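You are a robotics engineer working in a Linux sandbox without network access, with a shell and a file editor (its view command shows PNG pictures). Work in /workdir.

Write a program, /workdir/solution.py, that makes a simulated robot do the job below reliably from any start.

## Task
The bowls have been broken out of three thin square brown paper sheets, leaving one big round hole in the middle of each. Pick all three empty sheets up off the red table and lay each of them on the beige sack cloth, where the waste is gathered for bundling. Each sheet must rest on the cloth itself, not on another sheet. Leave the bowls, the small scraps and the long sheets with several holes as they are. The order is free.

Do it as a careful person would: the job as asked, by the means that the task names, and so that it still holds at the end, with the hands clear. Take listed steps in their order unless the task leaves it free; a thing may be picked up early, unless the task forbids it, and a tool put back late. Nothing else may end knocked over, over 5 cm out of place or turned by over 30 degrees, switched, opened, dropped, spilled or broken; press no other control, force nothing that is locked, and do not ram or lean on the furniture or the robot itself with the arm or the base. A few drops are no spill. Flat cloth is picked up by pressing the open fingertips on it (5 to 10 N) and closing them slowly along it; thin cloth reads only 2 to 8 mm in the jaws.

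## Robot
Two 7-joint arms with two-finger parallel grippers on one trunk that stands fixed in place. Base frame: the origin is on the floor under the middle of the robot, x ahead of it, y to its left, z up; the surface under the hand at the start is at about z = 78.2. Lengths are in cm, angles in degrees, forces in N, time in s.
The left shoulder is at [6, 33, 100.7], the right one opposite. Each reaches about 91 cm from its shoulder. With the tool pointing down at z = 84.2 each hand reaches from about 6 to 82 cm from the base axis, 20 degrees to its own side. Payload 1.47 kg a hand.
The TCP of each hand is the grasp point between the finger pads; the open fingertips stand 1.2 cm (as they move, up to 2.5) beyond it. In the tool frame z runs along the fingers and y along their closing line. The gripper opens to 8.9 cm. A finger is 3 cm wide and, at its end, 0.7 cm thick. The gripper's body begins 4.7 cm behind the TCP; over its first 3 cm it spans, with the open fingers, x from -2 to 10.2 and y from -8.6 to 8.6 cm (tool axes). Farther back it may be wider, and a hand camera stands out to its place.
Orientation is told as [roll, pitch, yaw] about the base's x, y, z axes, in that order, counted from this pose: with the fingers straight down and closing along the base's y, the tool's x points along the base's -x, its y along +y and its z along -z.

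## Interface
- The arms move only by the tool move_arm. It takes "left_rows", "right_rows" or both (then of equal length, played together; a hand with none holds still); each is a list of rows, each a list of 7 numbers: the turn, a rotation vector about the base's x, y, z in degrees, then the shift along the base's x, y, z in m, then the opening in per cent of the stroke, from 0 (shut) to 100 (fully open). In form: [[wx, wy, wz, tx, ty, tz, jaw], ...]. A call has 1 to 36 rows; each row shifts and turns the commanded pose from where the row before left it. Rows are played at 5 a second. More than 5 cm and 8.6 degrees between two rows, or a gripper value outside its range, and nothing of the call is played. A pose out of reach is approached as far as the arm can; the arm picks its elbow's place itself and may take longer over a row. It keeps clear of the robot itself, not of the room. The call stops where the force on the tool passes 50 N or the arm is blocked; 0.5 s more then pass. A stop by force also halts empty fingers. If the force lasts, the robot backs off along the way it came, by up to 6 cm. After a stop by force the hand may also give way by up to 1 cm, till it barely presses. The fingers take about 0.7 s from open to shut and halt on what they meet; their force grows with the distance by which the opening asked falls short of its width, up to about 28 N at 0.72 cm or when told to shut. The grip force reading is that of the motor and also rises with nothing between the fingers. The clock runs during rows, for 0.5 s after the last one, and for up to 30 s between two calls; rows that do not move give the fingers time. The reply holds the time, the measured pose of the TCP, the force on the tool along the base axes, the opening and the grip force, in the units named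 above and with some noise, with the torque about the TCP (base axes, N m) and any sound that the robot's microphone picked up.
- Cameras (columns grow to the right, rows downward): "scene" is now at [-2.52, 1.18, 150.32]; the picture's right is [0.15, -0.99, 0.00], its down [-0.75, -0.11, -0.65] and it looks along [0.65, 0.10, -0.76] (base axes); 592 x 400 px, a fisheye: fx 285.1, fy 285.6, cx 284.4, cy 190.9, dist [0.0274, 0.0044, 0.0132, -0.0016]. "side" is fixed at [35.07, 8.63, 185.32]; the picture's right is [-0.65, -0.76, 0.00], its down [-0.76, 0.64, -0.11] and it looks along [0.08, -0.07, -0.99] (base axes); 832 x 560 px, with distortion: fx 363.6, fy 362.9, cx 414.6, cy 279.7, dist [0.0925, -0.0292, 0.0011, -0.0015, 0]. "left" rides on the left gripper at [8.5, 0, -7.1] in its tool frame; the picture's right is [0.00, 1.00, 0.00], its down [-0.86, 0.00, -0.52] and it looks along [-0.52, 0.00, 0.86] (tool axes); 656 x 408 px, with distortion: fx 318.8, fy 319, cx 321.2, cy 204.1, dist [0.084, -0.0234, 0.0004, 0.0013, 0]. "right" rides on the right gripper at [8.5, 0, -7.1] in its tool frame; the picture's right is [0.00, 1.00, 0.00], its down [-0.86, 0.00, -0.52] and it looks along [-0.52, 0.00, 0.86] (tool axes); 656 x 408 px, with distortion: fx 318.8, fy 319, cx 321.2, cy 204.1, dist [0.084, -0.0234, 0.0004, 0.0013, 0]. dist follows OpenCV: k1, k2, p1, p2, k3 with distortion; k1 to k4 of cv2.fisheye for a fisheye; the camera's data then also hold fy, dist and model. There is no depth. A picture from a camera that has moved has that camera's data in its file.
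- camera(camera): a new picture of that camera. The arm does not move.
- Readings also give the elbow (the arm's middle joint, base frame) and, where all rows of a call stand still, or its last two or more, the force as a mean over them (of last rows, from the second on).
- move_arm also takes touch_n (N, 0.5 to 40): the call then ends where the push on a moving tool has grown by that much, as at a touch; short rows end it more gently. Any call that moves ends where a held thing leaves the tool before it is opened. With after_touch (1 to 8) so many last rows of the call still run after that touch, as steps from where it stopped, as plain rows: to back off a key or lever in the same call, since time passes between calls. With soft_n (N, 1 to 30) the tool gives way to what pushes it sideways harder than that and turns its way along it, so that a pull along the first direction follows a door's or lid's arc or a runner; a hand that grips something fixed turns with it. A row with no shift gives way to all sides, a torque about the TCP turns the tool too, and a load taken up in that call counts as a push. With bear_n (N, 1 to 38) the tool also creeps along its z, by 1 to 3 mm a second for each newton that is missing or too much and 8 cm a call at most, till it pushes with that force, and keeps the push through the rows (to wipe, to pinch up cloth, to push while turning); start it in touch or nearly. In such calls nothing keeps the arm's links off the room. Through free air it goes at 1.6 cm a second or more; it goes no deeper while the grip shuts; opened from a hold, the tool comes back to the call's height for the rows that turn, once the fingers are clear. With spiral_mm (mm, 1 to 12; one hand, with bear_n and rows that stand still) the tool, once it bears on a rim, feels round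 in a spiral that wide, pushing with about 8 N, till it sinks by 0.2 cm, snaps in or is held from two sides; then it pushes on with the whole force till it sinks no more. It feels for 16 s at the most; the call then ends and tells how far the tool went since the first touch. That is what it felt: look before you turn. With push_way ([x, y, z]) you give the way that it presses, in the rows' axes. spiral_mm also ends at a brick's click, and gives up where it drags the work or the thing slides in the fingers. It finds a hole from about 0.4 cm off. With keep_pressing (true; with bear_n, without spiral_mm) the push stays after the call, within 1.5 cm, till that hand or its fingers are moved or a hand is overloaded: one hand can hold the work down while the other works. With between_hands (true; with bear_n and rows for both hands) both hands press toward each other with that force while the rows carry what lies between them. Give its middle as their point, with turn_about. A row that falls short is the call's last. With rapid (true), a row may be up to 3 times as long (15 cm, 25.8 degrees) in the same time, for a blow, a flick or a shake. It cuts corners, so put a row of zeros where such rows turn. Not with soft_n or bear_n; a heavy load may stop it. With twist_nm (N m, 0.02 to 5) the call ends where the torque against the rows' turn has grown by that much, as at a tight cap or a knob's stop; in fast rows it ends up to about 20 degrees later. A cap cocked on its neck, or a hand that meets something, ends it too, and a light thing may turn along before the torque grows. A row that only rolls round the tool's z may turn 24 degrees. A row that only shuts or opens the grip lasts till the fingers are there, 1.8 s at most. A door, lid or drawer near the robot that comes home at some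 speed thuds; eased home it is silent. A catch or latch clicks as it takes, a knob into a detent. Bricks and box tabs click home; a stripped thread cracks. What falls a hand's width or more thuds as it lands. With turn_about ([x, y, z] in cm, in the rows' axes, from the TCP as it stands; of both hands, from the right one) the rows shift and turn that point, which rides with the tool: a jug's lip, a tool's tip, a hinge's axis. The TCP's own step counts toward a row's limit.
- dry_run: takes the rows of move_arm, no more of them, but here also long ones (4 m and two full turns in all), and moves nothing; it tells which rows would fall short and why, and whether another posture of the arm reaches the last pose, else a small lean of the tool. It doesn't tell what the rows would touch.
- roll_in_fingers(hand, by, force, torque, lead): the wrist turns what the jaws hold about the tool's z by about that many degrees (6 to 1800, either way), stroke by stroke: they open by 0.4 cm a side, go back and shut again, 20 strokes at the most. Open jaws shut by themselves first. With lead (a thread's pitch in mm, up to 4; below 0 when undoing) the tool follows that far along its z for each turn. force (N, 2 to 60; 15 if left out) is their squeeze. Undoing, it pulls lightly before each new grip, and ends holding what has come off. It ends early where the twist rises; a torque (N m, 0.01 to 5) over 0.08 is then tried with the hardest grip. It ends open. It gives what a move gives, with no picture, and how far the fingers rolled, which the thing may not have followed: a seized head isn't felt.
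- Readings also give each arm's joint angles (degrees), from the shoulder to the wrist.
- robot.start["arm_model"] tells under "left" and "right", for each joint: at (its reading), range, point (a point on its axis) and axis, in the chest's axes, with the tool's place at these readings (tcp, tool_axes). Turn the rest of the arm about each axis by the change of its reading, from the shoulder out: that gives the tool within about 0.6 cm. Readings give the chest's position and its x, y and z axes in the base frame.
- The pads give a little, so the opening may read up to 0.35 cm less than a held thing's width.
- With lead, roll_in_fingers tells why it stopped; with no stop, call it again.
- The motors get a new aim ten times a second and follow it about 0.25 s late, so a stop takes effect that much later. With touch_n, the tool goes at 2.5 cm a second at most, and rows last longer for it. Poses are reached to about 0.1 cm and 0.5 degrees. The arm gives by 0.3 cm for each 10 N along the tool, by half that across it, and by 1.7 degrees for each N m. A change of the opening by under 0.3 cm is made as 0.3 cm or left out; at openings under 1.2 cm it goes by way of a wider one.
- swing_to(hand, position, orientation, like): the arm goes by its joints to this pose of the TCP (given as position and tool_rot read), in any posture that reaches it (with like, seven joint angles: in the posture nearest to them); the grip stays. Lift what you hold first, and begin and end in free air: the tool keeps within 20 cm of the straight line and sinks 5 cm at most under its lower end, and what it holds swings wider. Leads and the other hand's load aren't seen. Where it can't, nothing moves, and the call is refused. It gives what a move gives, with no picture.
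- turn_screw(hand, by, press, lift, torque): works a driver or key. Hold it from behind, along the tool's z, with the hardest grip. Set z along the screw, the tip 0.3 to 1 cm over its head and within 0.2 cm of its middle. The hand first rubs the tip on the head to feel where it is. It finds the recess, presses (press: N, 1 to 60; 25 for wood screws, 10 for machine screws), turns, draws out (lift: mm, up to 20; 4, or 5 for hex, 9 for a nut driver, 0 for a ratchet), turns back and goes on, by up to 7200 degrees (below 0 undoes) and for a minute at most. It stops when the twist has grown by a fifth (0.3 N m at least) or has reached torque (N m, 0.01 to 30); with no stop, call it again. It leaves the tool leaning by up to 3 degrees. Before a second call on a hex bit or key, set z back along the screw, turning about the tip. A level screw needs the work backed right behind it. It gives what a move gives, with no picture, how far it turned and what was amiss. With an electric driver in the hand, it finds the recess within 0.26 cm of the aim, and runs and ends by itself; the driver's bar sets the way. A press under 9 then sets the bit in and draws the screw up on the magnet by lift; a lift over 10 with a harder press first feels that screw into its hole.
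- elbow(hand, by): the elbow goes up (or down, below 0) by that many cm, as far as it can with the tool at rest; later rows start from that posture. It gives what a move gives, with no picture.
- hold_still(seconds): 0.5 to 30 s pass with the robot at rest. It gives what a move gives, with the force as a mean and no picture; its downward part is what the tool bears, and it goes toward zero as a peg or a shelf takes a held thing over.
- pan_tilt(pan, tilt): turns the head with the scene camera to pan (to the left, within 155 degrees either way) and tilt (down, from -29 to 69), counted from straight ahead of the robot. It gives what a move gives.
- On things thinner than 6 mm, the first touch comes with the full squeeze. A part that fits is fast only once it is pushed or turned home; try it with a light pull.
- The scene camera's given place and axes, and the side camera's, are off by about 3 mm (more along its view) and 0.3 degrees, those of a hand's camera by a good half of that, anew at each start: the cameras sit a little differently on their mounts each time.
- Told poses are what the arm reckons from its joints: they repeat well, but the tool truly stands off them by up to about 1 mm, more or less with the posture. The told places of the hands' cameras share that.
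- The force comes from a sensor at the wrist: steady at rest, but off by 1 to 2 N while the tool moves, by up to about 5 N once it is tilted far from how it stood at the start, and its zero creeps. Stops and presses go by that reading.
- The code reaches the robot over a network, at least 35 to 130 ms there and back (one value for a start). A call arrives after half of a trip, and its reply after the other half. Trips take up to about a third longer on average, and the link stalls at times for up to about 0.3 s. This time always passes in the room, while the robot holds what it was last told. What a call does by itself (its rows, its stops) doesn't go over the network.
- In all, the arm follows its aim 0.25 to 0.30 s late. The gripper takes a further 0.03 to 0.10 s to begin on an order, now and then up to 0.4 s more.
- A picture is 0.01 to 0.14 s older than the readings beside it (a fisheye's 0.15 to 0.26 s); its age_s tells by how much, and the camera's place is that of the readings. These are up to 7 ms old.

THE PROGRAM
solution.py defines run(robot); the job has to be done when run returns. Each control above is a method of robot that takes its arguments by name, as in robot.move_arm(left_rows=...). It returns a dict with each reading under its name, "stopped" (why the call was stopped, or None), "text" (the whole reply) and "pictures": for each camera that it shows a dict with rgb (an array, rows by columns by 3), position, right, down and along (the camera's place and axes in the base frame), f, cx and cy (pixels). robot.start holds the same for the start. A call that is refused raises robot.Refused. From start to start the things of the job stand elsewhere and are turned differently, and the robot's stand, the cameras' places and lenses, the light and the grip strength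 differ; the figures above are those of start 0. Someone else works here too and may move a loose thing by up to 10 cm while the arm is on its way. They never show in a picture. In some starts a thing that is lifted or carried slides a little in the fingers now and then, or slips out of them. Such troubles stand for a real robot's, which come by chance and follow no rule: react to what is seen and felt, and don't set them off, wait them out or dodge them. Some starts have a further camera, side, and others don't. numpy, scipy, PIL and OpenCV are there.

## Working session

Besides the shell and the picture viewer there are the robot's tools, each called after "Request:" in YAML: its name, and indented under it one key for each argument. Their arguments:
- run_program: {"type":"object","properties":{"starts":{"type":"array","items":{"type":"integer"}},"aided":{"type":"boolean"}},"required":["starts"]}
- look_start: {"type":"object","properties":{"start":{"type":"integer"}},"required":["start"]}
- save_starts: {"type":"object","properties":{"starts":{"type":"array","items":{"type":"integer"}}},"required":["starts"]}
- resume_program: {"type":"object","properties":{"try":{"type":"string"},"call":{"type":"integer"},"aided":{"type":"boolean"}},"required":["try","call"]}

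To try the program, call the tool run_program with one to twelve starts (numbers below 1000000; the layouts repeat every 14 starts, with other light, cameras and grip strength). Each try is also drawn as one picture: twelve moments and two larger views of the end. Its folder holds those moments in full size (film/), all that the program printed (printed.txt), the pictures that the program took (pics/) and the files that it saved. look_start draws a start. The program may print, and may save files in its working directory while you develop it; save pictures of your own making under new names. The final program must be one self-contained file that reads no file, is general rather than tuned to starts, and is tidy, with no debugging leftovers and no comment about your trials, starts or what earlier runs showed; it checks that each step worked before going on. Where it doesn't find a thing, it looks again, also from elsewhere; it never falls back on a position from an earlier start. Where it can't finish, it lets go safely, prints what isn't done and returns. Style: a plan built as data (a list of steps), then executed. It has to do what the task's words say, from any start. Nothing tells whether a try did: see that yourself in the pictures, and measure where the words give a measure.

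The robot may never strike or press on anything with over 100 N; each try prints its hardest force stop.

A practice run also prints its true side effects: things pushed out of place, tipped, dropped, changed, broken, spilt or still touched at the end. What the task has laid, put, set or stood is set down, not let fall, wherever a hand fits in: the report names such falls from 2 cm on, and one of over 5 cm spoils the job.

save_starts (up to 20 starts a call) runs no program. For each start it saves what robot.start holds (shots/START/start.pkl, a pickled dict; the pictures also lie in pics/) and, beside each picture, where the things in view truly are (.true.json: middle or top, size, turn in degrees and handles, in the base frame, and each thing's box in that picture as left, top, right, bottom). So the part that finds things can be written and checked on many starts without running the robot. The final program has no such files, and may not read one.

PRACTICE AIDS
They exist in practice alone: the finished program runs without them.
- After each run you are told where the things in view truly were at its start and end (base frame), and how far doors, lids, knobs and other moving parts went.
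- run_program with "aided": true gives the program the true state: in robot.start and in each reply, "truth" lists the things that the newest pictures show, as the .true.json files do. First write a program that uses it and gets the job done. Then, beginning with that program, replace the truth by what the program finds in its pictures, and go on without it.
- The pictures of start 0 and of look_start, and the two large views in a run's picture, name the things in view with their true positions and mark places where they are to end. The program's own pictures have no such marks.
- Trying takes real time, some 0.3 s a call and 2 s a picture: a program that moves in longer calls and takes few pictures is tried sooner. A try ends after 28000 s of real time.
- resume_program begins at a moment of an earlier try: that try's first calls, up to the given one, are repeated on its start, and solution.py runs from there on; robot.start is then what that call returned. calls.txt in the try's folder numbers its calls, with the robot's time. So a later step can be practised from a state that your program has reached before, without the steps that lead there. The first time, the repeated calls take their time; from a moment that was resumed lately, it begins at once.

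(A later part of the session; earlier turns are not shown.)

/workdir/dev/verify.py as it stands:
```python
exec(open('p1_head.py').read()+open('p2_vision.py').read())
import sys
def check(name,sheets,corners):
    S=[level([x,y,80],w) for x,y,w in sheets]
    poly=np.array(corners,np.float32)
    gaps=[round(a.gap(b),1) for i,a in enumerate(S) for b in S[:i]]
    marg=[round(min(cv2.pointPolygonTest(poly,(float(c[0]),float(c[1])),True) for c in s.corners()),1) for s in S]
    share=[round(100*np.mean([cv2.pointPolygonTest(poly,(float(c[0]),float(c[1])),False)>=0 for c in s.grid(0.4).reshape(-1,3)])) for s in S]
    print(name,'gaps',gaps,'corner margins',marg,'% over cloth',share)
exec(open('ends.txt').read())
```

Request:
run_program:
  starts: [5607,5608,5609,5610,5611,5612,5613]

```text
start 5607: the program ran to its end; ended at 357 s after 175 calls; force stops 0; side effects: none; picture: runs/048_start5607/film.png
truly, at the start (base frame, cm): pressed paper sheet middle [37.8, 30.3, 78.5], turned -31.0 degrees; sack cloth middle [80.7, -30.9, 79.0], its own corners [[69.3, 0.0, 78.3], [54.2, -44.8, 78.5], [91.3, -62.5, 79.4], [107.5, -14.9, 78.8]], 94% lying open; pressed paper sheet middle [38.7, -10.1, 78.4], turned -152.0 degrees; pressed paper sheet middle [42.8, -42.8, 78.5], turned 78.0 degrees; paper offcut middle [61.3, 16.8, 78.7], turned -89.0 degrees; paper offcut middle [64.6, 14.4, 78.5], turned -86.0 degrees; paper offcut middle [60.2, 22.3, 78.5], turned -90.0 degrees; paper offcut middle [65.1, 18.7, 78.7], turned -90.0 degrees; long paper trimming middle [63.6, 21.0, 79.2], its own corners [[56.8, 26.6, 79.0], [60.0, 22.0, 79.6], [71.0, 16.0, 78.5], [57.9, 27.5, 78.9]], 100% lying open; paper offcut middle [62.4, 23.0, 78.7],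 turned -90.0 degrees; paper offcut middle [63.4, 22.4, 78.9], turned -89.0 degrees; paper offcut middle [62.0, 26.6, 80.9], turned -99.0 degrees
truly, at the end (base frame, cm): pressed paper sheet middle [67.6, -37.7, 80.4], turned -112.0 degrees; sack cloth middle [80.5, -31.0, 78.8], its own corners [[69.5, 0.1, 78.3], [53.5, -45.9, 78.5], [91.2, -62.5, 79.0], [107.7, -14.9, 78.8]], 96% lying open; pressed paper sheet middle [86.3, -46.6, 79.9], turned 162.0 degrees; pressed paper sheet middle [80.9, -19.4, 80.1], turned 73.0 degrees; kitchen scale middle [43.0, 69.0, 79.1], turned -90.0 degrees
Looking again: the sheet has moved
All three sheets lie on the cloth, side by side.

start 5608: the program ran to its end; ended at 345 s after 187 calls; force stops 0; side effects: none; picture: runs/048_start5608/film.png
truly, at the start (base frame, cm): pressed paper sheet middle [33.6, 22.9, 78.5], turned -158.0 degrees; sack cloth middle [75.7, -25.9, 79.0], its own corners [[64.3, 5.0, 78.3], [49.2, -39.8, 78.5], [86.3, -57.5, 79.4], [102.5, -9.9, 78.8]], 94% lying open; pressed paper sheet middle [37.2, -1.9, 78.4], turned 74.0 degrees; pressed paper sheet middle [36.2, -37.8, 78.5], turned 14.0 degrees; paper offcut middle [56.3, 21.8, 78.7], turned -89.0 degrees; paper offcut middle [59.6, 19.4, 78.5], turned -86.0 degrees; paper offcut middle [60.1, 23.7, 78.7], turned -90.0 degrees; paper offcut middle [55.2, 27.3, 78.5], turned -90.0 degrees; long paper trimming middle [58.6, 26.0, 79.2], its own corners [[51.8, 31.6, 79.0], [55.0, 27.0, 79.6], [66.0, 21.0, 78.5], [52.9, 32.5, 78.9]], 100% lying open; paper offcut middle [58.4, 27.4, 78.9], turned -89.0 degrees; paper offcut middle [57.4, 28.0, 78.7], turned -90.0 degrees
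truly, at the end (base frame, cm): pressed paper sheet middle [81.6, -41.2, 79.8], turned 161.0 degrees; sack cloth middle [75.5, -26.0, 78.8], its own corners [[64.4, 5.1, 78.3], [48.6, -40.7, 78.5], [86.2, -57.5, 78.9], [102.7, -9.9, 78.8]], 96% lying open; pressed paper sheet middle [63.1, -33.1, 80.5], turned 72.0 degrees; pressed paper sheet middle [75.3, -14.4, 80.1], turned -19.0 degrees; kitchen scale middle [38.0, 74.0, 79.1], turned -90.0 degrees
truly, parts that move: kitchen scale tare button slides from 0 (shut) to 2 (open) mm: -0 at the start, -0 to -0 on the way, -0 at the end
Looking again: the sheet has moved
All three sheets lie on the cloth, side by side.

start 5609: the program ran to its end; ended at 364 s after 190 calls; force stops 0; side effects: none; picture: runs/048_start5609/film.png
truly, at the start (base frame, cm): pressed paper sheet middle [39.5, 17.0, 78.5], turned 91.0 degrees; sack cloth middle [80.7, -30.9, 79.0], its own corners [[69.3, 0.0, 78.3], [54.2, -44.8, 78.5], [91.3, -62.5, 79.4], [107.5, -14.9, 78.8]], 94% lying open; pressed paper sheet middle [39.5, -6.9, 78.4], turned -90.0 degrees; pressed paper sheet middle [36.6, -33.6, 78.5], turned 94.0 degrees; paper offcut middle [61.3, 16.8, 78.7], turned -89.0 degrees; paper offcut middle [64.6, 14.4, 78.5], turned -86.0 degrees; paper offcut middle [60.2, 22.3, 78.5], turned -90.0 degrees; paper offcut middle [65.1, 18.7, 78.7], turned -90.0 degrees; long paper trimming middle [63.6, 21.0, 79.2], its own corners [[56.8, 26.6, 79.0], [60.0, 22.0, 79.6], [71.0, 16.0, 78.5], [57.9, 27.5, 78.9]], 100% lying open; paper offcut middle [62.4, 23.0, 78.7], turned -90.0 degrees; paper offcut middle [63.4, 22.4, 78.9], turned -89.0 degrees; paper offcut middle [62.0, 26.6, 80.9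], turned -99.0 degrees; paper offcut middle [70.4, 21.3, 80.6], turned -90.0 degrees; paper offcut middle [61.6, 27.9, 78.4], turned -90.0 degrees
truly, at the end (base frame, cm): pressed paper sheet middle [86.2, -46.0, 79.9], turned 72.0 degrees; sack cloth middle [80.5, -31.0, 78.9], its own corners [[69.4, 0.1, 78.3], [53.7, -45.5, 78.5], [91.2, -62.5, 79.0], [107.6, -14.9, 78.8]], 96% lying open; pressed paper sheet middle [67.0, -37.7, 80.6], turned -107.0 degrees; pressed paper sheet middle [79.3, -18.9, 80.3], turned 72.0 degrees; kitchen scale tare button middle [34.4, 63.5, 80.1], slid to -0.0 (shut 0.0, open 0.2); kitchen scale middle [43.0, 69.0, 79.1], turned -90.0 degrees
truly, parts that move: kitchen scale tare button slides from 0 (shut) to 2 (open) mm: -0 at the start, -0 to -0 on the way, -0 at the end
Looking again: the sheet has moved
All three sheets lie on the cloth, side by side.

start 5610: the program ran to its end; ended at 369 s after 194 calls; force stops 0; side effects: none; picture: runs/048_start5610/film.png
truly, at the start (base frame, cm): pressed paper sheet middle [33.9, 34.1, 78.5], turned -123.0 degrees; sack cloth middle [75.7, -25.9, 79.0], its own corners [[64.3, 5.1, 78.3], [49.2, -39.8, 78.5], [86.3, -57.5, 79.4], [102.5, -9.9, 78.8]], 94% lying open; pressed paper sheet middle [38.9, 4.2, 78.4], turned 179.0 degrees; pressed paper sheet middle [39.1, -34.7, 78.5], turned -177.0 degrees; paper offcut middle [56.3, 21.8, 78.7], turned -89.0 degrees; paper offcut middle [59.6, 19.5, 78.5], turned -86.0 degrees; paper offcut middle [55.2, 27.3, 78.5], turned -90.0 degrees; long paper trimming middle [58.6, 26.0, 79.2], its own corners [[51.8, 31.6, 79.0], [55.0, 27.0, 79.6], [66.0, 21.0, 78.5], [52.9, 32.5, 78.9]], 100%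 lying open; paper offcut middle [60.1, 23.7, 78.7], turned -90.0 degrees; paper offcut middle [57.3, 28.0, 78.7], turned -90.0 degrees; paper offcut middle [58.4, 27.4, 78.9], turned -89.0 degrees; paper offcut middle [57.0, 31.6, 80.9], turned -99.0 degrees; paper offcut middle [65.4, 26.3, 80.6], turned -90.0 degrees; paper offcut middle [56.6, 32.9, 78.4], turned -90.0 degrees; long paper trimming middle [69.6, 32.7, 81.6], its own corners [[68.1, 39.4, 80.7], [65.4, 28.7, 81.7], [71.2, 27.4, 82.0], [70.9, 36.3, 81.4]], 100% lying open; foil paper bowl middle [65.9, 36.2, 79.9], turned -60.0 degrees
truly, at the end (base frame, cm): pressed paper sheet middle [63.0, -32.7, 80.4], turned 159.0 degrees; sack cloth middle [75.5, -26.0, 78.8], its own corners [[64.5, 5.1, 78.3], [48.5, -40.9, 78.5], [86.2, -57.5, 78.9], [102.7, -9.9, 78.8]], 96% lying open; pressed paper sheet middle [81.3, -40.9, 79.8], turned 162.0 degrees; pressed paper sheet middle [75.3, -14.2, 80.1], turned 161.0 degrees; kitchen scale tare button middle [29.4, 68.5, 80.1], slid to -0.0 (shut 0.0, open 0.2); kitchen scale middle [38.0, 74.0, 79.1], turned -90.0 degrees
truly, parts that move: kitchen scale tare button slides from 0 (shut) to 2 (open) mm: -0 at the start, -0 to -0 on the way, -0 at the end
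All three sheets lie on the cloth, side by side.

start 5611: the program ran to its end; ended at 365 s after 193 calls; force stops 0; side effects: none; picture: runs/048_start5611/film.png
truly, at the start (base frame, cm): pressed paper sheet middle [37.4, 37.6, 78.5], turned -16.0 degrees; sack cloth middle [80.7, -25.9, 79.0], its own corners [[69.3, 5.0, 78.3], [54.2, -39.8, 78.5], [91.3, -57.5, 79.4], [107.5, -9.9, 78.8]], 94% lying open; pressed paper sheet middle [39.0, 4.4, 78.4], turned 147.0 degrees; pressed paper sheet middle [41.0, -35.1, 78.5], turned -116.0 degrees; paper offcut middle [61.3, 21.8, 78.7], turned -89.0 degrees; paper offcut middle [64.6, 19.4, 78.5], turned -86.0 degrees; paper offcut middle [65.1, 23.7, 78.7], turned -90.0 degrees; paper offcut middle [60.2, 27.3, 78.5], turned -90.0 degrees; long paper trimming middle [63.6, 26.0, 79.2], its own corners [[56.8, 31.6, 79.0], [60.0, 27.0, 79.6], [71.0, 21.0, 78.5], [57.9, 32.5, 78.9]], 100% lying open; paper offcut middle [63.4, 27.4, 78.9], turned -89.0 degrees; paper offcut middle [62.4, 28.0, 78.7], turned -90.0 degrees; paper offcut middle [62.0, 31.6, 80.9], turned -99.0 degrees; paper offcut middle [70.4, 26.3, 80.6], turned -90.0 degrees; paper offcut middle [61.6, 32.9, 78.4], turned -90.0 degrees; long paper trimming middle [74.6, 32.7, 81.6], its own corners [[73.2, 39.4, 80.7], [70.4, 28.7, 81.7], [76.2, 27.4, 82.0], [75.9, 36.2, 81.4]], 100% lying open; foil paper bowl middle [70.9, 36.2, 79.9], turned -60.0 degrees
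truly, at the end (base frame, cm): pressed paper sheet middle [66.8, -32.3, 80.6], turned -18.0 degrees; sack cloth middle [80.5, -26.0, 78.8], its own corners [[69.4, 5.1, 78.3], [53.6, -40.6, 78.5], [91.2, -57.6, 79.0], [107.6, -9.9, 78.8]], 96% lying open; pressed paper sheet middle [86.9, -39.8, 79.8], turned 74.0 degrees; pressed paper sheet middle [79.5, -13.9, 80.2], turned -108.0 degrees; kitchen scale middle [43.0, 74.0, 79.1], turned -90.0 degrees
All three sheets lie on the cloth, side by side.

start 5612: the program ran to its end; ended at 355 s after 177 calls; force stops 0; side effects: none; picture: runs/048_start5612/film.png
truly, at the start (base frame, cm): pressed paper sheet middle [41.3, 24.5, 78.5], turned 14.0 degrees; sack cloth middle [80.7, -30.9, 79.0], its own corners [[69.3, 0.0, 78.3], [54.2, -44.8, 78.5], [91.3, -62.5, 79.4], [107.5, -14.9, 78.8]], 94% lying open; pressed paper sheet middle [41.0, -12.9, 78.4], turned 25.0 degrees; pressed paper sheet middle [37.7, -50.3, 78.5], turned -107.0 degrees; paper offcut middle [61.3, 16.8, 78.7], turned -89.0 degrees; paper offcut middle [64.6, 14.4, 78.5], turned -86.0 degrees; paper offcut middle [60.2, 22.3, 78.5], turned -90.0 degrees; paper offcut middle [65.1, 18.7, 78.7], turned -90.0 degrees; long paper trimming middle [63.6, 21.0, 79.2], its own corners [[56.8, 26.6, 79.0], [60.0, 22.0, 79.6], [71.0, 16.0, 78.5], [57.9, 27.5, 78.9]], 100% lying open; paper offcut middle [62.4, 23.0, 78.7], turned -90.0 degrees; paper offcut middle [63.4, 22.4, 78.9], turned -89.0 degrees; paper offcut middle [62.0, 26.6, 80.9], turned -99.0 degrees
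truly, at the end (base frame, cm): pressed paper sheet middle [86.2, -45.9, 79.8], turned -18.0 degrees; sack cloth middle [80.5, -31.0, 78.8], its own corners [[69.4, 0.1, 78.3], [53.5, -45.9, 78.5], [91.2, -62.6, 78.9], [107.7, -14.9, 78.8]], 96% lying open; pressed paper sheet middle [67.6, -37.7, 80.4], turned -18.0 degrees; pressed paper sheet middle [79.6, -19.2, 80.1], turned -107.0 degrees; kitchen scale tare button middle [34.4, 63.5, 80.1], slid to -0.0 (shut 0.0, open 0.2); kitchen scale middle [43.0, 69.0, 79.1], turned -90.0 degrees
truly, parts that move: kitchen scale tare button slides from 0 (shut) to 2 (open) mm: -0 at the start, -0 to -0 on the way, -0 at the end
All three sheets lie on the cloth, side by side.

start 5613: the program ran to its end; ended at 320 s after 166 calls; force stops 0; side effects: none; picture: runs/048_start5613/film.png
truly, at the start (base frame, cm): pressed paper sheet middle [35.5, 29.2, 78.5], turned 103.0 degrees; sack cloth middle [75.7, -30.9, 79.0], its own corners [[64.3, 0.0, 78.3], [49.2, -44.8, 78.5], [86.3, -62.5, 79.4], [102.5, -14.9, 78.8]], 94% lying open; pressed paper sheet middle [33.7, 3.0, 78.4], turned 123.0 degrees; pressed paper sheet middle [32.3, -32.2, 78.5], turned 75.0 degrees; paper offcut middle [56.3, 16.8, 78.7], turned -89.0 degrees; paper offcut middle [59.6, 14.4, 78.5], turned -86.0 degrees; paper offcut middle [55.2, 22.3, 78.5], turned -90.0 degrees; paper offcut middle [60.1, 18.7, 78.7], turned -90.0 degrees; long paper trimming middle [58.6, 21.0, 79.2], its own corners [[51.8, 26.6, 79.0], [55.0, 22.0, 79.6], [66.0, 16.0, 78.5], [52.9, 27.5, 78.9]], 100% lying open; paper offcut middle [57.4, 23.0, 78.7], turned -90.0 degrees; paper offcut middle [58.4, 22.4, 78.9], turned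 -89.0 degrees; paper offcut middle [57.0, 26.6, 80.9], turned -99.0 degrees; paper offcut middle [65.4, 21.3, 80.6], turned -90.0 degrees; paper offcut middle [56.6, 27.9, 78.4], turned -90.0 degrees; long paper trimming middle [69.6, 27.7, 81.6], its own corners [[68.2, 34.4, 80.7], [65.4, 23.7, 81.7], [71.2, 22.4, 82.0], [70.9, 31.2, 81.4]], 100% lying open
truly, at the end (base frame, cm): pressed paper sheet middle [62.6, -38.4, 80.5], turned 70.0 degrees; sack cloth middle [75.5, -31.0, 78.8], its own corners [[64.5, 0.1, 78.3], [48.5, -45.8, 78.5], [86.2, -62.5, 79.0], [102.6, -14.9, 78.8]], 96% lying open; pressed paper sheet middle [81.1, -46.4, 79.9], turned 72.0 degrees; pressed paper sheet middle [75.1, -19.4, 80.1], turned 73.0 degrees; kitchen scale tare button middle [29.4, 63.5, 80.1], slid to -0.0 (shut 0.0, open 0.2); kitchen scale middle [38.0, 69.0, 79.1], turned -90.0 degrees
truly, parts that move: kitchen scale tare button slides from 0 (shut) to 2 (open) mm: -0 at the start, -0 to -0 on the way, -0 at the end
Looking again: the sheet has moved
All three sheets lie on the cloth, side by side.
```

View /workdir/runs/047_start5604/film.png

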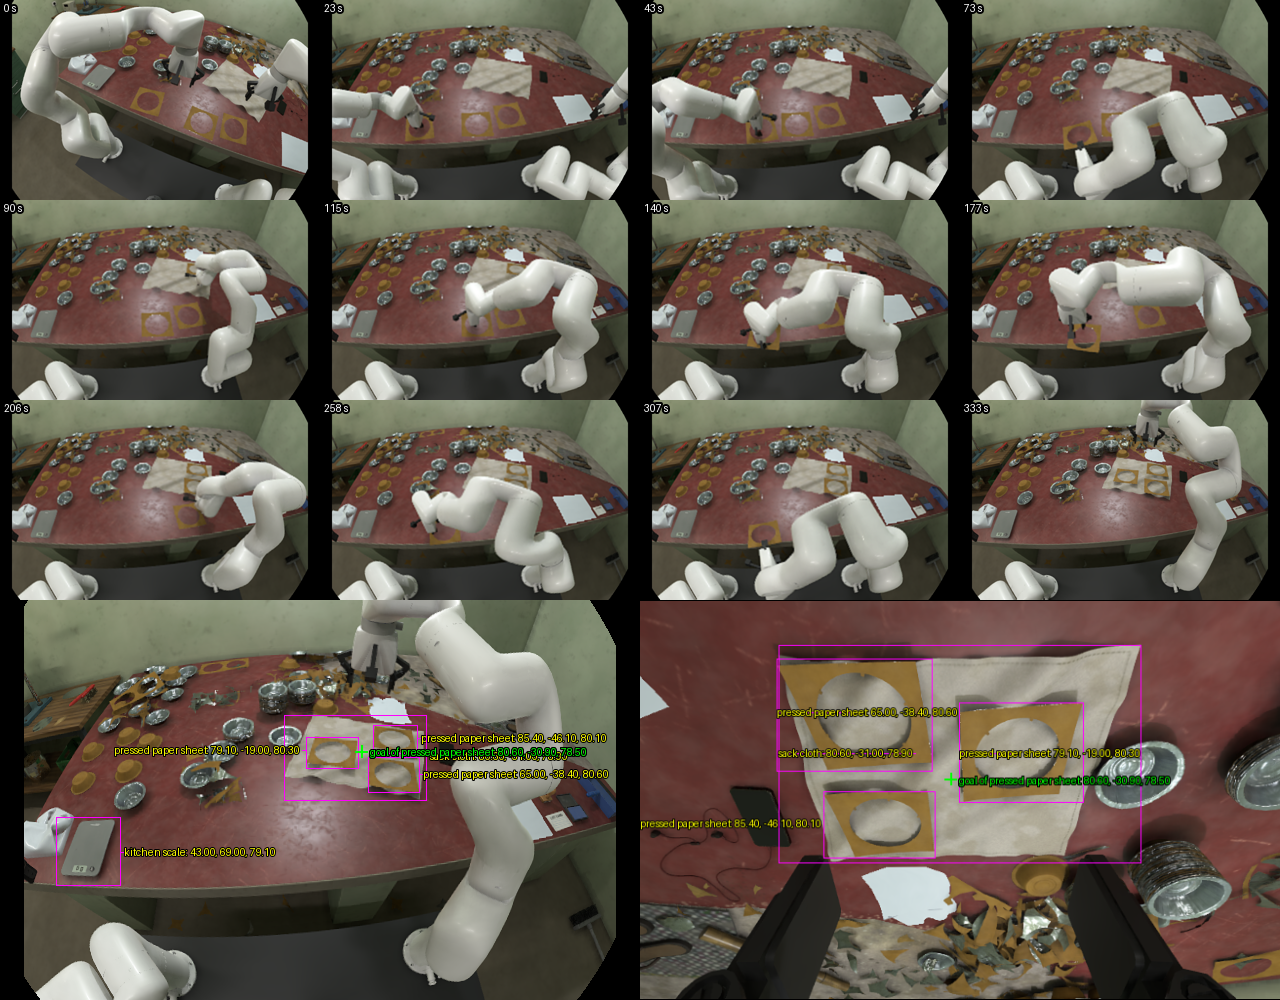

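```bash
cd /workdir/dev; cp ends.txt ends_v2.txt; cat > ends.txt <<'E'
check(5600,[(67.0,-27.2,-20),(86.2,-34.9,164),(79.6,-8.1,72)],[(69.5,10.1),(53.5,-35.9),(91.2,-52.5),(107.7,-4.9)])
check(5601,[(61.5,-33.5,71),(81.1,-41.6,-107),(74.7,-14.7,-108)],[(64.5,5.1),(48.7,-40.6),(86.2,-57.5),(102.6,-9.9)])
check(5602,[(86.3,-45.9,71),(67.5,-37.7,-108),(80.0,-18.8,-107)],[(69.5,0.2),(53.6,-45.7),(91.3,-62.5),(107.8,-14.9)])
check(5603,[(67.4,-32.2,-110),(86.7,-40.8,-107),(80.0,-14.2,-108)],[(69.4,5.1),(53.5,-40.9),(91.2,-57.6),(107.6,-9.9)])
check(5604,[(85.4,-46.1,72),(65.0,-38.4,-104),(79.1,-19.0,-106)],[(69.4,0.1),(53.8,-45.5),(91.3,-62.5),(107.6,-14.9)])
check(5605,[(81.6,-41.1,-107),(62.6,-32.7,160),(74.6,-14.2,162)],[(64.4,5.1),(48.6,-40.8),(86.2,-57.5),(102.6,-9.9)])
check(5606,[(86.1,-41.0,-109),(67.3,-32.9,163),(78.5,-14.1,161)],[(69.4,5.1),(53.7,-40.5),(91.2,-57.5),(107.6,-9.9)])
check(5607,[(67.6,-37.7,-112),(86.3,-46.6,162),(80.9,-19.4,73)],[(69.5,0.1),(53.5,-45.9),(91.2,-62.5),(107.7,-14.9)])
check(5608,[(81.6,-41.2,161),(63.1,-33.1,72),(75.3,-14.4,-19)],[(64.4,5.1),(48.6,-40.7),(86.2,-57.5),(102.7,-9.9)])
check(5609,[(86.2,-46.0,72),(67.0,-37.7,-107),(79.3,-18.9,72)],[(69.4,0.1),(53.7,-45.5),(91.2,-62.5),(107.6,-14.9)])
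check(5610,[(63.0,-32.7,159),(81.3,-40.9,162),(75.3,-14.2,161)],[(64.5,5.1),(48.5,-40.9),(86.2,-57.5),(102.7,-9.9)])
check(5611,[(66.8,-32.3,-18),(86.9,-39.8,74),(79.5,-13.9,-108)],[(69.4,5.1),(53.6,-40.6),(91.2,-57.6),(107.6,-9.9)])
check(5612,[(86.2,-45.9,-18),(67.6,-37.7,-18),(79.6,-19.2,-107)],[(69.4,0.1),(53.5,-45.9),(91.2,-62.6),(107.7,-14.9)])
check(5613,[(62.6,-38.4,70),(81.1,-46.4,72),(75.1,-19.4,73)],[(64.5,0.1),(48.5,-45.8),(86.2,-62.5),(102.6,-14.9)])
E
python3 verify.py; cmp ../solution.py final_v3.py && echo same; ls ../runs/048_start5613 ../runs/048_start5613/film; grep -l -i -E 'thud' ../runs/04[78]_*/* 2>/dev/null
```

```text
5600 gaps [2.5, 4.4, 6.0] corner margins [1.0, 1.2, 3.9] % over cloth [100, 100, 100]
5601 gaps [3.3, 4.3, 6.1] corner margins [1.0, 0.9, 5.4] % over cloth [100, 100, 100]
5602 gaps [2.7, 6.2, 4.1] corner margins [1.3, 1.5, 4.4] % over cloth [100, 100, 100]
5603 gaps [3.0, 3.3, 5.7] corner margins [1.4, 0.6, 4.8] % over cloth [100, 100, 100]
5604 gaps [3.6, 6.4, 4.6] corner margins [2.0, -1.2, 4.6] % over cloth [100, 96, 100]
5605 gaps [2.7, 5.9, 3.6] corner margins [0.6, 1.6, 4.9] % over cloth [100, 100, 100]
5606 gaps [2.5, 5.4, 3.5] corner margins [1.4, 1.3, 5.4] % over cloth [100, 100, 100]
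5607 gaps [2.5, 3.6, 6.7] corner margins [1.4, 0.9, 4.5] % over cloth [100, 100, 100]
5608 gaps [2.4, 5.7, 3.9] corner margins [0.9, 2.3, 5.0] % over cloth [100, 100, 100]
5609 gaps [3.1, 6.0, 3.9] corner margins [1.1, 0.9, 4.8] % over cloth [100, 100, 100]
5610 gaps [2.0, 3.8, 5.8] corner margins [1.9, 1.1, 4.9] % over cloth [100, 100, 100]
5611 gaps [3.5, 3.8, 5.0] corner margins [0.8, 0.6, 4.7] % over cloth [100, 100, 100]
5612 gaps [2.6, 5.9, 3.6] corner margins [1.2, 1.7, 4.8] % over cloth [100, 100, 100]
5613 gaps [2.2, 4.1, 6.3] corner margins [2.0, 1.1, 4.8] % over cloth [100, 100, 100]
same
../runs/048_start5613:
calls.txt
film
film.png
pics
printed.txt
solution.py

../runs/048_start5613/film:
00_0s.png
01_25s.png
02_44s.png
03_66s.png
04_87s.png
05_107s.png
06_145s.png
07_173s.png
08_196s.png
09_239s.png
10_290s.png
11_320s.png
```

Request:
run_program:
  starts: [12345,86420,135791,246802,360360,424243,579135,700001,864209,975318]

```text
start 12345: the program ran to its end; ended at 332 s after 170 calls; force stops 0; side effects: none; picture: runs/049_start12345/film.png
truly, at the start (base frame, cm): pressed paper sheet middle [37.4, 37.6, 78.5], turned -16.0 degrees; sack cloth middle [80.7, -25.9, 79.0], its own corners [[69.3, 5.0, 78.3], [54.2, -39.8, 78.5], [91.3, -57.5, 79.4], [107.5, -9.9, 78.8]], 94% lying open; pressed paper sheet middle [39.0, 4.4, 78.4], turned 147.0 degrees; pressed paper sheet middle [41.0, -35.1, 78.5], turned -116.0 degrees; paper offcut middle [61.3, 21.8, 78.7], turned -89.0 degrees; paper offcut middle [64.6, 19.4, 78.5], turned -86.0 degrees; paper offcut middle [60.2, 27.3, 78.5], turned -90.0 degrees; long paper trimming middle [63.6, 26.0, 79.2], its own corners [[56.8, 31.6, 79.0], [60.0, 27.0, 79.6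], [71.0, 21.0, 78.5], [57.9, 32.5, 78.9]], 100% lying open; paper offcut middle [65.1, 23.7, 78.7], turned -90.0 degrees; paper offcut middle [62.4, 28.0, 78.7], turned -90.0 degrees; paper offcut middle [63.4, 27.4, 78.9], turned -89.0 degrees; paper offcut middle [62.0, 31.6, 80.9], turned -99.0 degrees; paper offcut middle [61.6, 32.9, 78.4], turned -90.0 degrees
truly, at the end (base frame, cm): pressed paper sheet middle [67.4, -32.5, 80.5], turned -17.0 degrees; sack cloth middle [80.5, -26.0, 78.8], its own corners [[69.4, 5.1, 78.3], [53.6, -40.8, 78.5], [91.2, -57.5, 79.0], [107.6, -9.9, 78.8]], 96% lying open; pressed paper sheet middle [86.9, -40.7, 79.8], turned 72.0 degrees; pressed paper sheet middle [79.4, -13.9, 80.1], turned -106.0 degrees; kitchen scale tare button middle [34.4, 68.5, 80.1], slid to -0.0 (shut 0.0, open 0.2); kitchen scale middle [43.0, 74.0, 79.1], turned -90.0 degrees
truly, parts that move: kitchen scale tare button slides from 0 (shut) to 2 (open) mm: -0 at the start, -0 to -0 on the way, -0 at the end
All three sheets lie on the cloth, side by side.

start 86420: the program ran to its end; ended at 377 s after 184 calls; force stops 0; side effects: none; picture: runs/049_start86420/film.png
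truly, at the start (base frame, cm): pressed paper sheet middle [41.3, 24.5, 78.5], turned 14.0 degrees; sack cloth middle [80.7, -30.9, 79.0], its own corners [[69.3, 0.0, 78.3], [54.2, -44.8, 78.5], [91.3, -62.5, 79.4], [107.5, -14.9, 78.8]], 94% lying open; pressed paper sheet middle [41.0, -12.9, 78.4], turned 25.0 degrees; pressed paper sheet middle [37.7, -50.3, 78.5], turned -107.0 degrees; paper offcut middle [61.3, 16.8, 78.7], turned -89.0 degrees; paper offcut middle [64.6, 14.4, 78.5], turned -86.0 degrees; paper offcut middle [65.1, 18.7, 78.7], turned -90.0 degrees; paper offcut middle [60.2, 22.3, 78.5], turned -90.0 degrees; long paper trimming middle [63.6, 21.0, 79.2], its own corners [[56.8, 26.6, 79.0], [60.0, 22.0, 79.6], [71.0, 16.0, 78.5], [57.9, 27.5, 78.9]], 100% lying open; paper offcut middle [62.4, 23.0, 78.7], turned -90.0 degrees; paper offcut middle [63.4, 22.4, 78.9], turned -89.0 degrees; paper offcut middle [62.0, 26.6, 80.9], turned -99.0 degrees; paper offcut middle [70.4, 21.3, 80.6], turned -90.0 degrees; paper offcut middle [61.6, 27.9, 78.4], turned -90.0 degrees; long paper trimming middle [74.6, 27.7, 81.6], its own corners [[73.2, 34.4, 80.7], [70.4, 23.7, 81.7], [76.2, 22.4, 82.0], [75.9, 31.2, 81.4]], 100% lying open; foil paper bowl middle [70.9, 31.2, 79.9], turned -60.0 degrees
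truly, at the end (base frame, cm): pressed paper sheet middle [85.4, -46.0, 80.1], turned -17.0 degrees; sack cloth middle [80.6, -31.0, 78.9], its own corners [[69.5, 0.1, 78.3], [53.8, -45.5, 78.5], [91.3, -62.5, 79.1], [107.6, -14.9, 78.8]], 95% lying open; pressed paper sheet middle [65.1, -38.1, 80.6], turned -17.0 degrees; pressed paper sheet middle [78.8, -19.3, 80.3], turned -107.0 degrees; kitchen scale tare button middle [34.4, 63.5, 80.1], slid to -0.0 (shut 0.0, open 0.2); kitchen scale middle [43.0, 69.0, 79.1], turned -90.0 degrees
truly, parts that move: kitchen scale tare button slides from 0 (shut) to 2 (open) mm: -0 at the start, -0 to -0 on the way, -0 at the end
All three sheets lie on the cloth, side by side.

start 135791: the program ran to its end; ended at 377 s after 188 calls; force stops 0; side effects: none; picture: runs/049_start135791/film.png
truly, at the start (base frame, cm): pressed paper sheet middle [35.9, 25.0, 78.5], turned -97.0 degrees; sack cloth middle [75.7, -25.9, 79.0], its own corners [[64.3, 5.0, 78.3], [49.2, -39.8, 78.5], [86.3, -57.5, 79.4], [102.5, -9.9, 78.8]], 94% lying open; pressed paper sheet middle [35.5, -4.7, 78.4], turned -122.0 degrees; pressed paper sheet middle [36.8, -33.9, 78.5], turned 168.0 degrees; paper offcut middle [56.3, 21.8, 78.7], turned -89.0 degrees; paper offcut middle [59.6, 19.4, 78.5], turned -86.0 degrees; paper offcut middle [60.1, 23.7, 78.7], turned -90.0 degrees; paper offcut middle [55.2, 27.3, 78.5], turned -90.0 degrees; long paper trimming middle [58.6, 26.0, 79.2], its own corners [[51.8, 31.6, 79.0], [55.0, 27.0, 79.6], [66.0, 21.0, 78.5], [52.9, 32.5, 78.9]], 100% lying open; paper offcut middle [58.4, 27.4, 78.9], turned -89.0 degrees; paper offcut middle [57.4, 28.0, 78.7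], turned -90.0 degrees; paper offcut middle [57.0, 31.6, 80.9], turned -99.0 degrees; paper offcut middle [65.4, 26.3, 80.6], turned -90.0 degrees
truly, at the end (base frame, cm): pressed paper sheet middle [79.4, -42.1, 80.2], turned -110.0 degrees; sack cloth middle [75.6, -25.9, 78.9], its own corners [[64.4, 5.1, 78.3], [48.8, -40.3, 78.5], [86.3, -57.5, 79.0], [102.6, -9.9, 78.8]], 95% lying open; pressed paper sheet middle [60.4, -31.9, 80.6], turned 167.0 degrees; pressed paper sheet middle [73.3, -14.0, 80.5], turned 162.0 degrees; kitchen scale tare button middle [29.4, 68.5, 80.1], slid to -0.0 (shut 0.0, open 0.2); kitchen scale middle [38.0, 74.0, 79.1], turned -90.0 degrees
truly, parts that move: kitchen scale tare button slides from 0 (shut) to 2 (open) mm: -0 at the start, -0 to -0 on the way, -0 at the end
Looking again: the sheet has moved
All three sheets lie on the cloth, side by side.

start 246802: the program ran to its end; ended at 342 s after 174 calls; force stops 0; side effects: none; picture: runs/049_start246802/film.png
truly, at the start (base frame, cm): pressed paper sheet middle [33.9, 34.1, 78.5], turned -123.0 degrees; sack cloth middle [75.7, -25.9, 79.0], its own corners [[64.3, 5.0, 78.3], [49.2, -39.8, 78.5], [86.3, -57.5, 79.4], [102.5, -9.9, 78.8]], 94% lying open; pressed paper sheet middle [38.9, 4.2, 78.4], turned 179.0 degrees; pressed paper sheet middle [39.1, -34.7, 78.5], turned -177.0 degrees; paper offcut middle [56.3, 21.8, 78.7], turned -89.0 degrees; paper offcut middle [59.6, 19.4, 78.5], turned -86.0 degrees; paper offcut middle [55.2, 27.3, 78.5], turned -90.0 degrees; paper offcut middle [60.1, 23.7, 78.7], turned -90.0 degrees; long paper trimming middle [58.6, 26.0, 79.2], its own corners [[51.8, 31.6, 79.0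], [55.0, 27.0, 79.6], [66.0, 21.0, 78.5], [52.9, 32.5, 78.9]], 100% lying open; paper offcut middle [57.4, 28.0, 78.7], turned -90.0 degrees; paper offcut middle [58.4, 27.4, 78.9], turned -89.0 degrees; paper offcut middle [57.0, 31.6, 80.9], turned -99.0 degrees; paper offcut middle [65.4, 26.3, 80.6], turned -90.0 degrees; paper offcut middle [56.6, 32.9, 78.4], turned -90.0 degrees
truly, at the end (base frame, cm): pressed paper sheet middle [61.7, -32.6, 80.5], turned 159.0 degrees; sack cloth middle [75.5, -26.0, 78.9], its own corners [[64.4, 5.1, 78.3], [48.7, -40.7, 78.5], [86.2, -57.5, 79.0], [102.6, -9.9, 78.8]], 96% lying open; pressed paper sheet middle [80.1, -41.2, 80.0], turned 164.0 degrees; pressed paper sheet middle [74.1, -14.3, 80.3], turned 161.0 degrees; kitchen scale tare button middle [29.4, 68.5, 80.1], slid to -0.0 (shut 0.0, open 0.2); kitchen scale middle [38.0, 74.0, 79.1], turned -90.0 degrees
truly, parts that move: kitchen scale tare button slides from 0 (shut) to 2 (open) mm: -0 at the start, -0 to -0 on the way, -0 at the end
All three sheets lie on the cloth, side by side.

start 360360: the program ran to its end; ended at 282 s after 154 calls; force stops 0; side effects: none; picture: runs/049_start360360/film.png
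truly, at the start (base frame, cm): pressed paper sheet middle [36.5, 29.0, 78.5], turned -10.0 degrees; sack cloth middle [80.7, -20.9, 79.0], its own corners [[69.3, 10.0, 78.3], [54.2, -34.8, 78.5], [91.3, -52.5, 79.4], [107.5, -4.9, 78.8]], 94% lying open; pressed paper sheet middle [37.7, 7.7, 78.4], turned -177.0 degrees; pressed paper sheet middle [40.8, -17.6, 78.5], turned 107.0 degrees; paper offcut middle [61.3, 26.8, 78.7], turned -89.0 degrees; paper offcut middle [60.2, 32.3, 78.5], turned -90.0 degrees; paper offcut middle [64.6, 24.4, 78.5], turned -86.0 degrees; long paper trimming middle [63.6, 31.0, 79.2], its own corners [[56.8, 36.6, 79.0], [60.0, 32.0, 79.6], [71.0, 26.0, 78.5], [57.9, 37.5, 78.9]], 100% lying open; paper offcut middle [62.4, 33.0, 78.7], turned -90.0 degrees; paper offcut middle [65.1, 28.7, 78.7], turned -90.0 degrees; paper offcut middle [63.4, 32.4, 78.9], turned -89.0 degrees; paper offcut middle [62.0, 36.6, 80.9], turned -99.0 degrees; paper offcut middle [61.6, 37.9, 78.4], turned -90.0 degrees; paper offcut middle [70.4, 31.3, 80.6], turned -90.0 degrees; foil paper bowl middle [70.9, 41.2, 79.9], turned -60.0 degrees; long paper trimming middle [74.6, 37.7, 81.6], its own corners [[73.2, 44.4, 80.7], [70.4, 33.7, 81.7], [76.2, 32.4, 82.0], [75.9, 41.2, 81.4]], 100% lying open
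truly, at the end (base frame, cm): pressed paper sheet middle [64.6, -28.0, 80.6], turned -15.0 degrees; sack cloth middle [80.6, -20.9, 78.9], its own corners [[69.4, 10.1, 78.3], [53.9, -35.3, 78.5], [91.3, -52.5, 79.1], [107.6, -4.9, 78.8]], 95% lying open; pressed paper sheet middle [85.6, -35.5, 80.2], turned 164.0 degrees; pressed paper sheet middle [78.6, -8.0, 80.5], turned 71.0 degrees; kitchen scale tare button middle [34.4, 73.5, 80.1], slid to -0.0 (shut 0.0, open 0.2); kitchen scale middle [43.0, 79.0, 79.1], turned -90.0 degrees
truly, parts that move: kitchen scale tare button slides from 0 (shut) to 2 (open) mm: -0 at the start, -0 to -0 on the way, -0 at the end
All three sheets lie on the cloth, side by side.

start 424243: the program ran to its end; ended at 356 s after 185 calls; force stops 0; side effects: none; picture: runs/049_start424243/film.png
truly, at the start (base frame, cm): pressed paper sheet middle [33.8, 31.7, 78.5], turned 104.0 degrees; sack cloth middle [75.7, -25.9, 79.0], its own corners [[64.3, 5.0, 78.3], [49.2, -39.8, 78.5], [86.3, -57.5, 79.4], [102.5, -9.9, 78.8]], 94% lying open; pressed paper sheet middle [33.0, 2.6, 78.4], turned -79.0 degrees; pressed paper sheet middle [35.4, -47.0, 78.5], turned -60.0 degrees; paper offcut middle [56.3, 21.8, 78.7], turned -89.0 degrees; paper offcut middle [59.6, 19.4, 78.5], turned -86.0 degrees; paper offcut middle [60.1, 23.7, 78.7], turned -90.0 degrees; paper offcut middle [55.2, 27.3, 78.5], turned -90.0 degrees; long paper trimming middle [58.6, 26.0, 79.2], its own corners [[51.8, 31.6, 79.0], [55.0, 27.0, 79.6], [66.0, 21.0, 78.5], [52.9, 32.5, 78.9]], 100% lying open; paper offcut middle [58.4, 27.4, 78.9], turned -89.0 degrees; paper offcut middle [57.4, 28.0, 78.7], turned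 -90.0 degrees; paper offcut middle [57.0, 31.6, 80.9], turned -99.0 degrees; paper offcut middle [65.4, 26.3, 80.6], turned -90.0 degrees; paper offcut middle [56.6, 32.9, 78.4], turned -90.0 degrees; long paper trimming middle [69.6, 32.7, 81.6], its own corners [[68.2, 39.4, 80.7], [65.4, 28.7, 81.7], [71.2, 27.4, 82.0], [70.9, 36.2, 81.4]], 100% lying open; foil paper bowl middle [65.9, 36.2, 79.9], turned -60.0 degrees
truly, at the end (base frame, cm): pressed paper sheet middle [59.5, -33.1, 80.6], turned 74.0 degrees; sack cloth middle [75.6, -26.0, 78.9], its own corners [[64.4, 5.1, 78.3], [48.8, -40.5, 78.5], [86.3, -57.5, 79.1], [102.6, -9.9, 78.8]], 95% lying open; pressed paper sheet middle [80.8, -40.8, 80.0], turned -106.0 degrees; pressed paper sheet middle [74.2, -13.6, 80.3], turned -108.0 degrees; kitchen scale tare button middle [29.4, 68.5, 80.1], slid to -0.0 (shut 0.0, open 0.2); kitchen scale middle [38.0, 74.0, 79.1], turned -90.0 degrees
truly, parts that move: kitchen scale tare button slides from 0 (shut) to 2 (open) mm: -0 at the start, -0 to -0 on the way, -0 at the end
All three sheets lie on the cloth, side by side.

start 579135: the program ran to its end; ended at 325 s after 164 calls; force stops 0; side effects: none; picture: runs/049_start579135/film.png
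truly, at the start (base frame, cm): pressed paper sheet middle [37.4, 37.6, 78.5], turned -16.0 degrees; sack cloth middle [80.7, -25.9, 79.0], its own corners [[69.3, 5.0, 78.3], [54.2, -39.8, 78.5], [91.3, -57.5, 79.4], [107.5, -9.9, 78.8]], 94% lying open; pressed paper sheet middle [39.0, 4.4, 78.4], turned 147.0 degrees; pressed paper sheet middle [41.0, -35.1, 78.5], turned -116.0 degrees; paper offcut middle [61.3, 21.8, 78.7], turned -89.0 degrees; paper offcut middle [64.6, 19.4, 78.5], turned -86.0 degrees; paper offcut middle [60.2, 27.3, 78.5], turned -90.0 degrees; paper offcut middle [65.1, 23.7, 78.7], turned -90.0 degrees; long paper trimming middle [63.6, 26.0, 79.2], its own corners [[56.8, 31.6, 79.0], [60.0, 27.0, 79.6], [71.0, 21.0, 78.5], [57.9, 32.5, 78.9]], 100% lying open; paper offcut middle [62.4, 28.0, 78.7], turned -90.0 degrees; paper offcut middle [63.4, 27.4, 78.9], turned -89.0 degrees; paper offcut middle [62.0, 31.6, 80.9], turned -99.0 degrees; paper offcut middle [70.4, 26.3, 80.6], turned -90.0 degrees; paper offcut middle [61.6, 32.9, 78.4], turned -90.0 degrees; long paper trimming middle [74.6, 32.7, 81.6], its own corners [[73.2, 39.4, 80.7], [70.4, 28.7, 81.7], [76.2, 27.4, 82.0], [75.9, 36.2, 81.4]], 100% lying open; foil paper bowl middle [70.9, 36.2, 79.9], turned -60.0 degrees
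truly, at the end (base frame, cm): pressed paper sheet middle [66.7, -32.7, 80.6], turned -19.0 degrees; sack cloth middle [80.5, -26.0, 78.9], its own corners [[69.4, 5.1, 78.3], [53.7, -40.5, 78.5], [91.2, -57.5, 78.9], [107.6, -9.9, 78.8]], 96% lying open; pressed paper sheet middle [85.7, -40.6, 79.9], turned 72.0 degrees; pressed paper sheet middle [78.8, -14.3, 80.3], turned -108.0 degrees; kitchen scale tare button middle [34.4, 68.5, 80.1], slid to -0.0 (shut 0.0, open 0.2); kitchen scale middle [43.0, 74.0, 79.1], turned -90.0 degrees
truly, parts that move: kitchen scale tare button slides from 0 (shut) to 2 (open) mm: -0 at the start, -0 to -0 on the way, -0 at the end
Looking again: the sheet has moved
All three sheets lie on the cloth, side by side.

start 700001: the program ran to its end; ended at 365 s after 194 calls; force stops 0; side effects: none; picture: runs/049_start700001/film.png
truly, at the start (base frame, cm): pressed paper sheet middle [33.8, 31.7, 78.5], turned 104.0 degrees; sack cloth middle [75.7, -25.9, 79.0], its own corners [[64.3, 5.0, 78.3], [49.2, -39.8, 78.5], [86.3, -57.5, 79.4], [102.5, -9.9, 78.8]], 94% lying open; pressed paper sheet middle [33.0, 2.6, 78.4], turned -79.0 degrees; pressed paper sheet middle [35.4, -47.0, 78.5], turned -60.0 degrees; paper offcut middle [56.3, 21.8, 78.7], turned -89.0 degrees; paper offcut middle [59.6, 19.4, 78.5], turned -86.0 degrees; paper offcut middle [60.1, 23.7, 78.7], turned -90.0 degrees; paper offcut middle [55.2, 27.3, 78.5], turned -90.0 degrees; long paper trimming middle [58.6, 26.0, 79.2], its own corners [[51.8, 31.6, 79.0], [55.0, 27.0, 79.6], [66.0, 21.0, 78.5], [52.9, 32.5, 78.9]], 100% lying open; paper offcut middle [58.4, 27.4, 78.9], turned -89.0 degrees; paper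 offcut middle [57.4, 28.0, 78.7], turned -90.0 degrees; paper offcut middle [57.0, 31.6, 80.9], turned -99.0 degrees; paper offcut middle [65.4, 26.3, 80.6], turned -90.0 degrees; paper offcut middle [56.6, 32.9, 78.4], turned -90.0 degrees
truly, at the end (base frame, cm): pressed paper sheet middle [61.2, -31.8, 80.4], turned 71.0 degrees; sack cloth middle [75.4, -26.0, 78.8], its own corners [[64.4, 5.1, 78.3], [48.4, -41.0, 78.5], [86.2, -57.6, 79.0], [102.6, -9.9, 78.8]], 96% lying open; pressed paper sheet middle [80.7, -40.7, 79.9], turned -107.0 degrees; pressed paper sheet middle [74.4, -13.7, 80.2], turned -108.0 degrees; kitchen scale tare button middle [29.4, 68.5, 80.1], slid to -0.0 (shut 0.0, open 0.2); kitchen scale middle [38.0, 74.0, 79.1], turned -90.0 degrees
truly, parts that move: kitchen scale tare button slides from 0 (shut) to 2 (open) mm: -0 at the start, -0 to -0 on the way, -0 at the end
All three sheets lie on the cloth, side by side.

start 864209: the program ran to its end; ended at 308 s after 160 calls; force stops 0; side effects: none; picture: runs/049_start864209/film.png
truly, at the start (base frame, cm): pressed paper sheet middle [39.0, 35.5, 78.5], turned -35.0 degrees; sack cloth middle [80.7, -25.9, 79.0], its own corners [[69.3, 5.0, 78.3], [54.2, -39.8, 78.5], [91.3, -57.5, 79.4], [107.5, -9.9, 78.8]], 94% lying open; pressed paper sheet middle [40.6, 0.3, 78.4], turned -56.0 degrees; pressed paper sheet middle [41.5, -27.2, 78.5], turned -46.0 degrees; paper offcut middle [61.3, 21.8, 78.7], turned -89.0 degrees; paper offcut middle [64.6, 19.4, 78.5], turned -86.0 degrees; paper offcut middle [60.2, 27.3, 78.5], turned -90.0 degrees; paper offcut middle [65.1, 23.7, 78.7], turned -90.0 degrees; long paper trimming middle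 [63.6, 26.0, 79.2], its own corners [[56.8, 31.6, 79.0], [60.0, 27.0, 79.6], [71.0, 21.0, 78.5], [57.9, 32.5, 78.9]], 100% lying open; paper offcut middle [62.4, 28.0, 78.7], turned -90.0 degrees; paper offcut middle [63.4, 27.4, 78.9], turned -89.0 degrees; paper offcut middle [62.0, 31.6, 80.9], turned -99.0 degrees; paper offcut middle [70.4, 26.3, 80.6], turned -90.0 degrees; paper offcut middle [61.6, 32.9, 78.4], turned -90.0 degrees; long paper trimming middle [74.6, 32.7, 81.6], its own corners [[73.2, 39.4, 80.7], [70.4, 28.7, 81.7], [76.2, 27.4, 82.0], [75.9, 36.2, 81.4]], 100% lying open; foil paper bowl middle [70.9, 36.2, 79.9], turned -60.0 degrees
truly, at the end (base frame, cm): pressed paper sheet middle [79.5, -13.8, 80.5], turned -108.0 degrees; sack cloth middle [80.6, -25.9, 78.9], its own corners [[69.3, 5.1, 78.3], [53.8, -40.3, 78.5], [91.2, -57.5, 79.1], [107.5, -9.9, 78.8]], 95% lying open; pressed paper sheet middle [85.4, -40.6, 80.2], turned -106.0 degrees; pressed paper sheet middle [65.3, -32.7, 80.6], turned -107.0 degrees; kitchen scale middle [43.0, 74.0, 79.1], turned -90.0 degrees
All three sheets lie on the cloth, side by side.

start 975318: the program ran to its end; ended at 310 s after 161 calls; force stops 0; side effects: none; picture: runs/049_start975318/film.png
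truly, at the start (base frame, cm): pressed paper sheet middle [33.6, 22.9, 78.5], turned -158.0 degrees; sack cloth middle [75.7, -25.9, 79.0], its own corners [[64.3, 5.0, 78.3], [49.2, -39.8, 78.5], [86.3, -57.5, 79.4], [102.5, -9.9, 78.8]], 94% lying open; pressed paper sheet middle [37.2, -1.9, 78.4], turned 74.0 degrees; pressed paper sheet middle [36.2, -37.8, 78.5], turned 14.0 degrees; paper offcut middle [56.3, 21.8, 78.7], turned -89.0 degrees; paper offcut middle [59.6, 19.4, 78.5], turned -86.0 degrees; paper offcut middle [60.1, 23.7, 78.7], turned -90.0 degrees; paper offcut middle [55.2, 27.3, 78.5], turned -90.0 degrees; long paper trimming middle [58.6, 26.0, 79.2], its own corners [[51.8, 31.6, 79.0], [55.0, 27.0, 79.6], [66.0, 21.0, 78.5], [52.9, 32.5, 78.9]], 100% lying open; paper offcut middle [58.4, 27.4, 78.9], turned -89.0 degrees; paper offcut middle [57.4, 28.0, 78.7], turned -90.0 degrees
truly, at the end (base frame, cm): pressed paper sheet middle [81.0, -41.8, 79.9], turned 161.0 degrees; sack cloth middle [75.6, -25.9, 78.9], its own corners [[64.5, 5.1, 78.3], [48.7, -40.4, 78.5], [86.3, -57.5, 78.9], [102.7, -9.9, 78.8]], 96% lying open; pressed paper sheet middle [62.0, -33.5, 80.5], turned 72.0 degrees; pressed paper sheet middle [74.2, -14.7, 80.3], turned -18.0 degrees; kitchen scale tare button middle [29.4, 68.5, 80.1], slid to -0.0 (shut 0.0, open 0.2); kitchen scale middle [38.0, 74.0, 79.1], turned -90.0 degrees
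truly, parts that move: kitchen scale tare button slides from 0 (shut) to 2 (open) mm: -0 at the start, -0 to -0 on the way, -0 at the end
All three sheets lie on the cloth, side by side.
```

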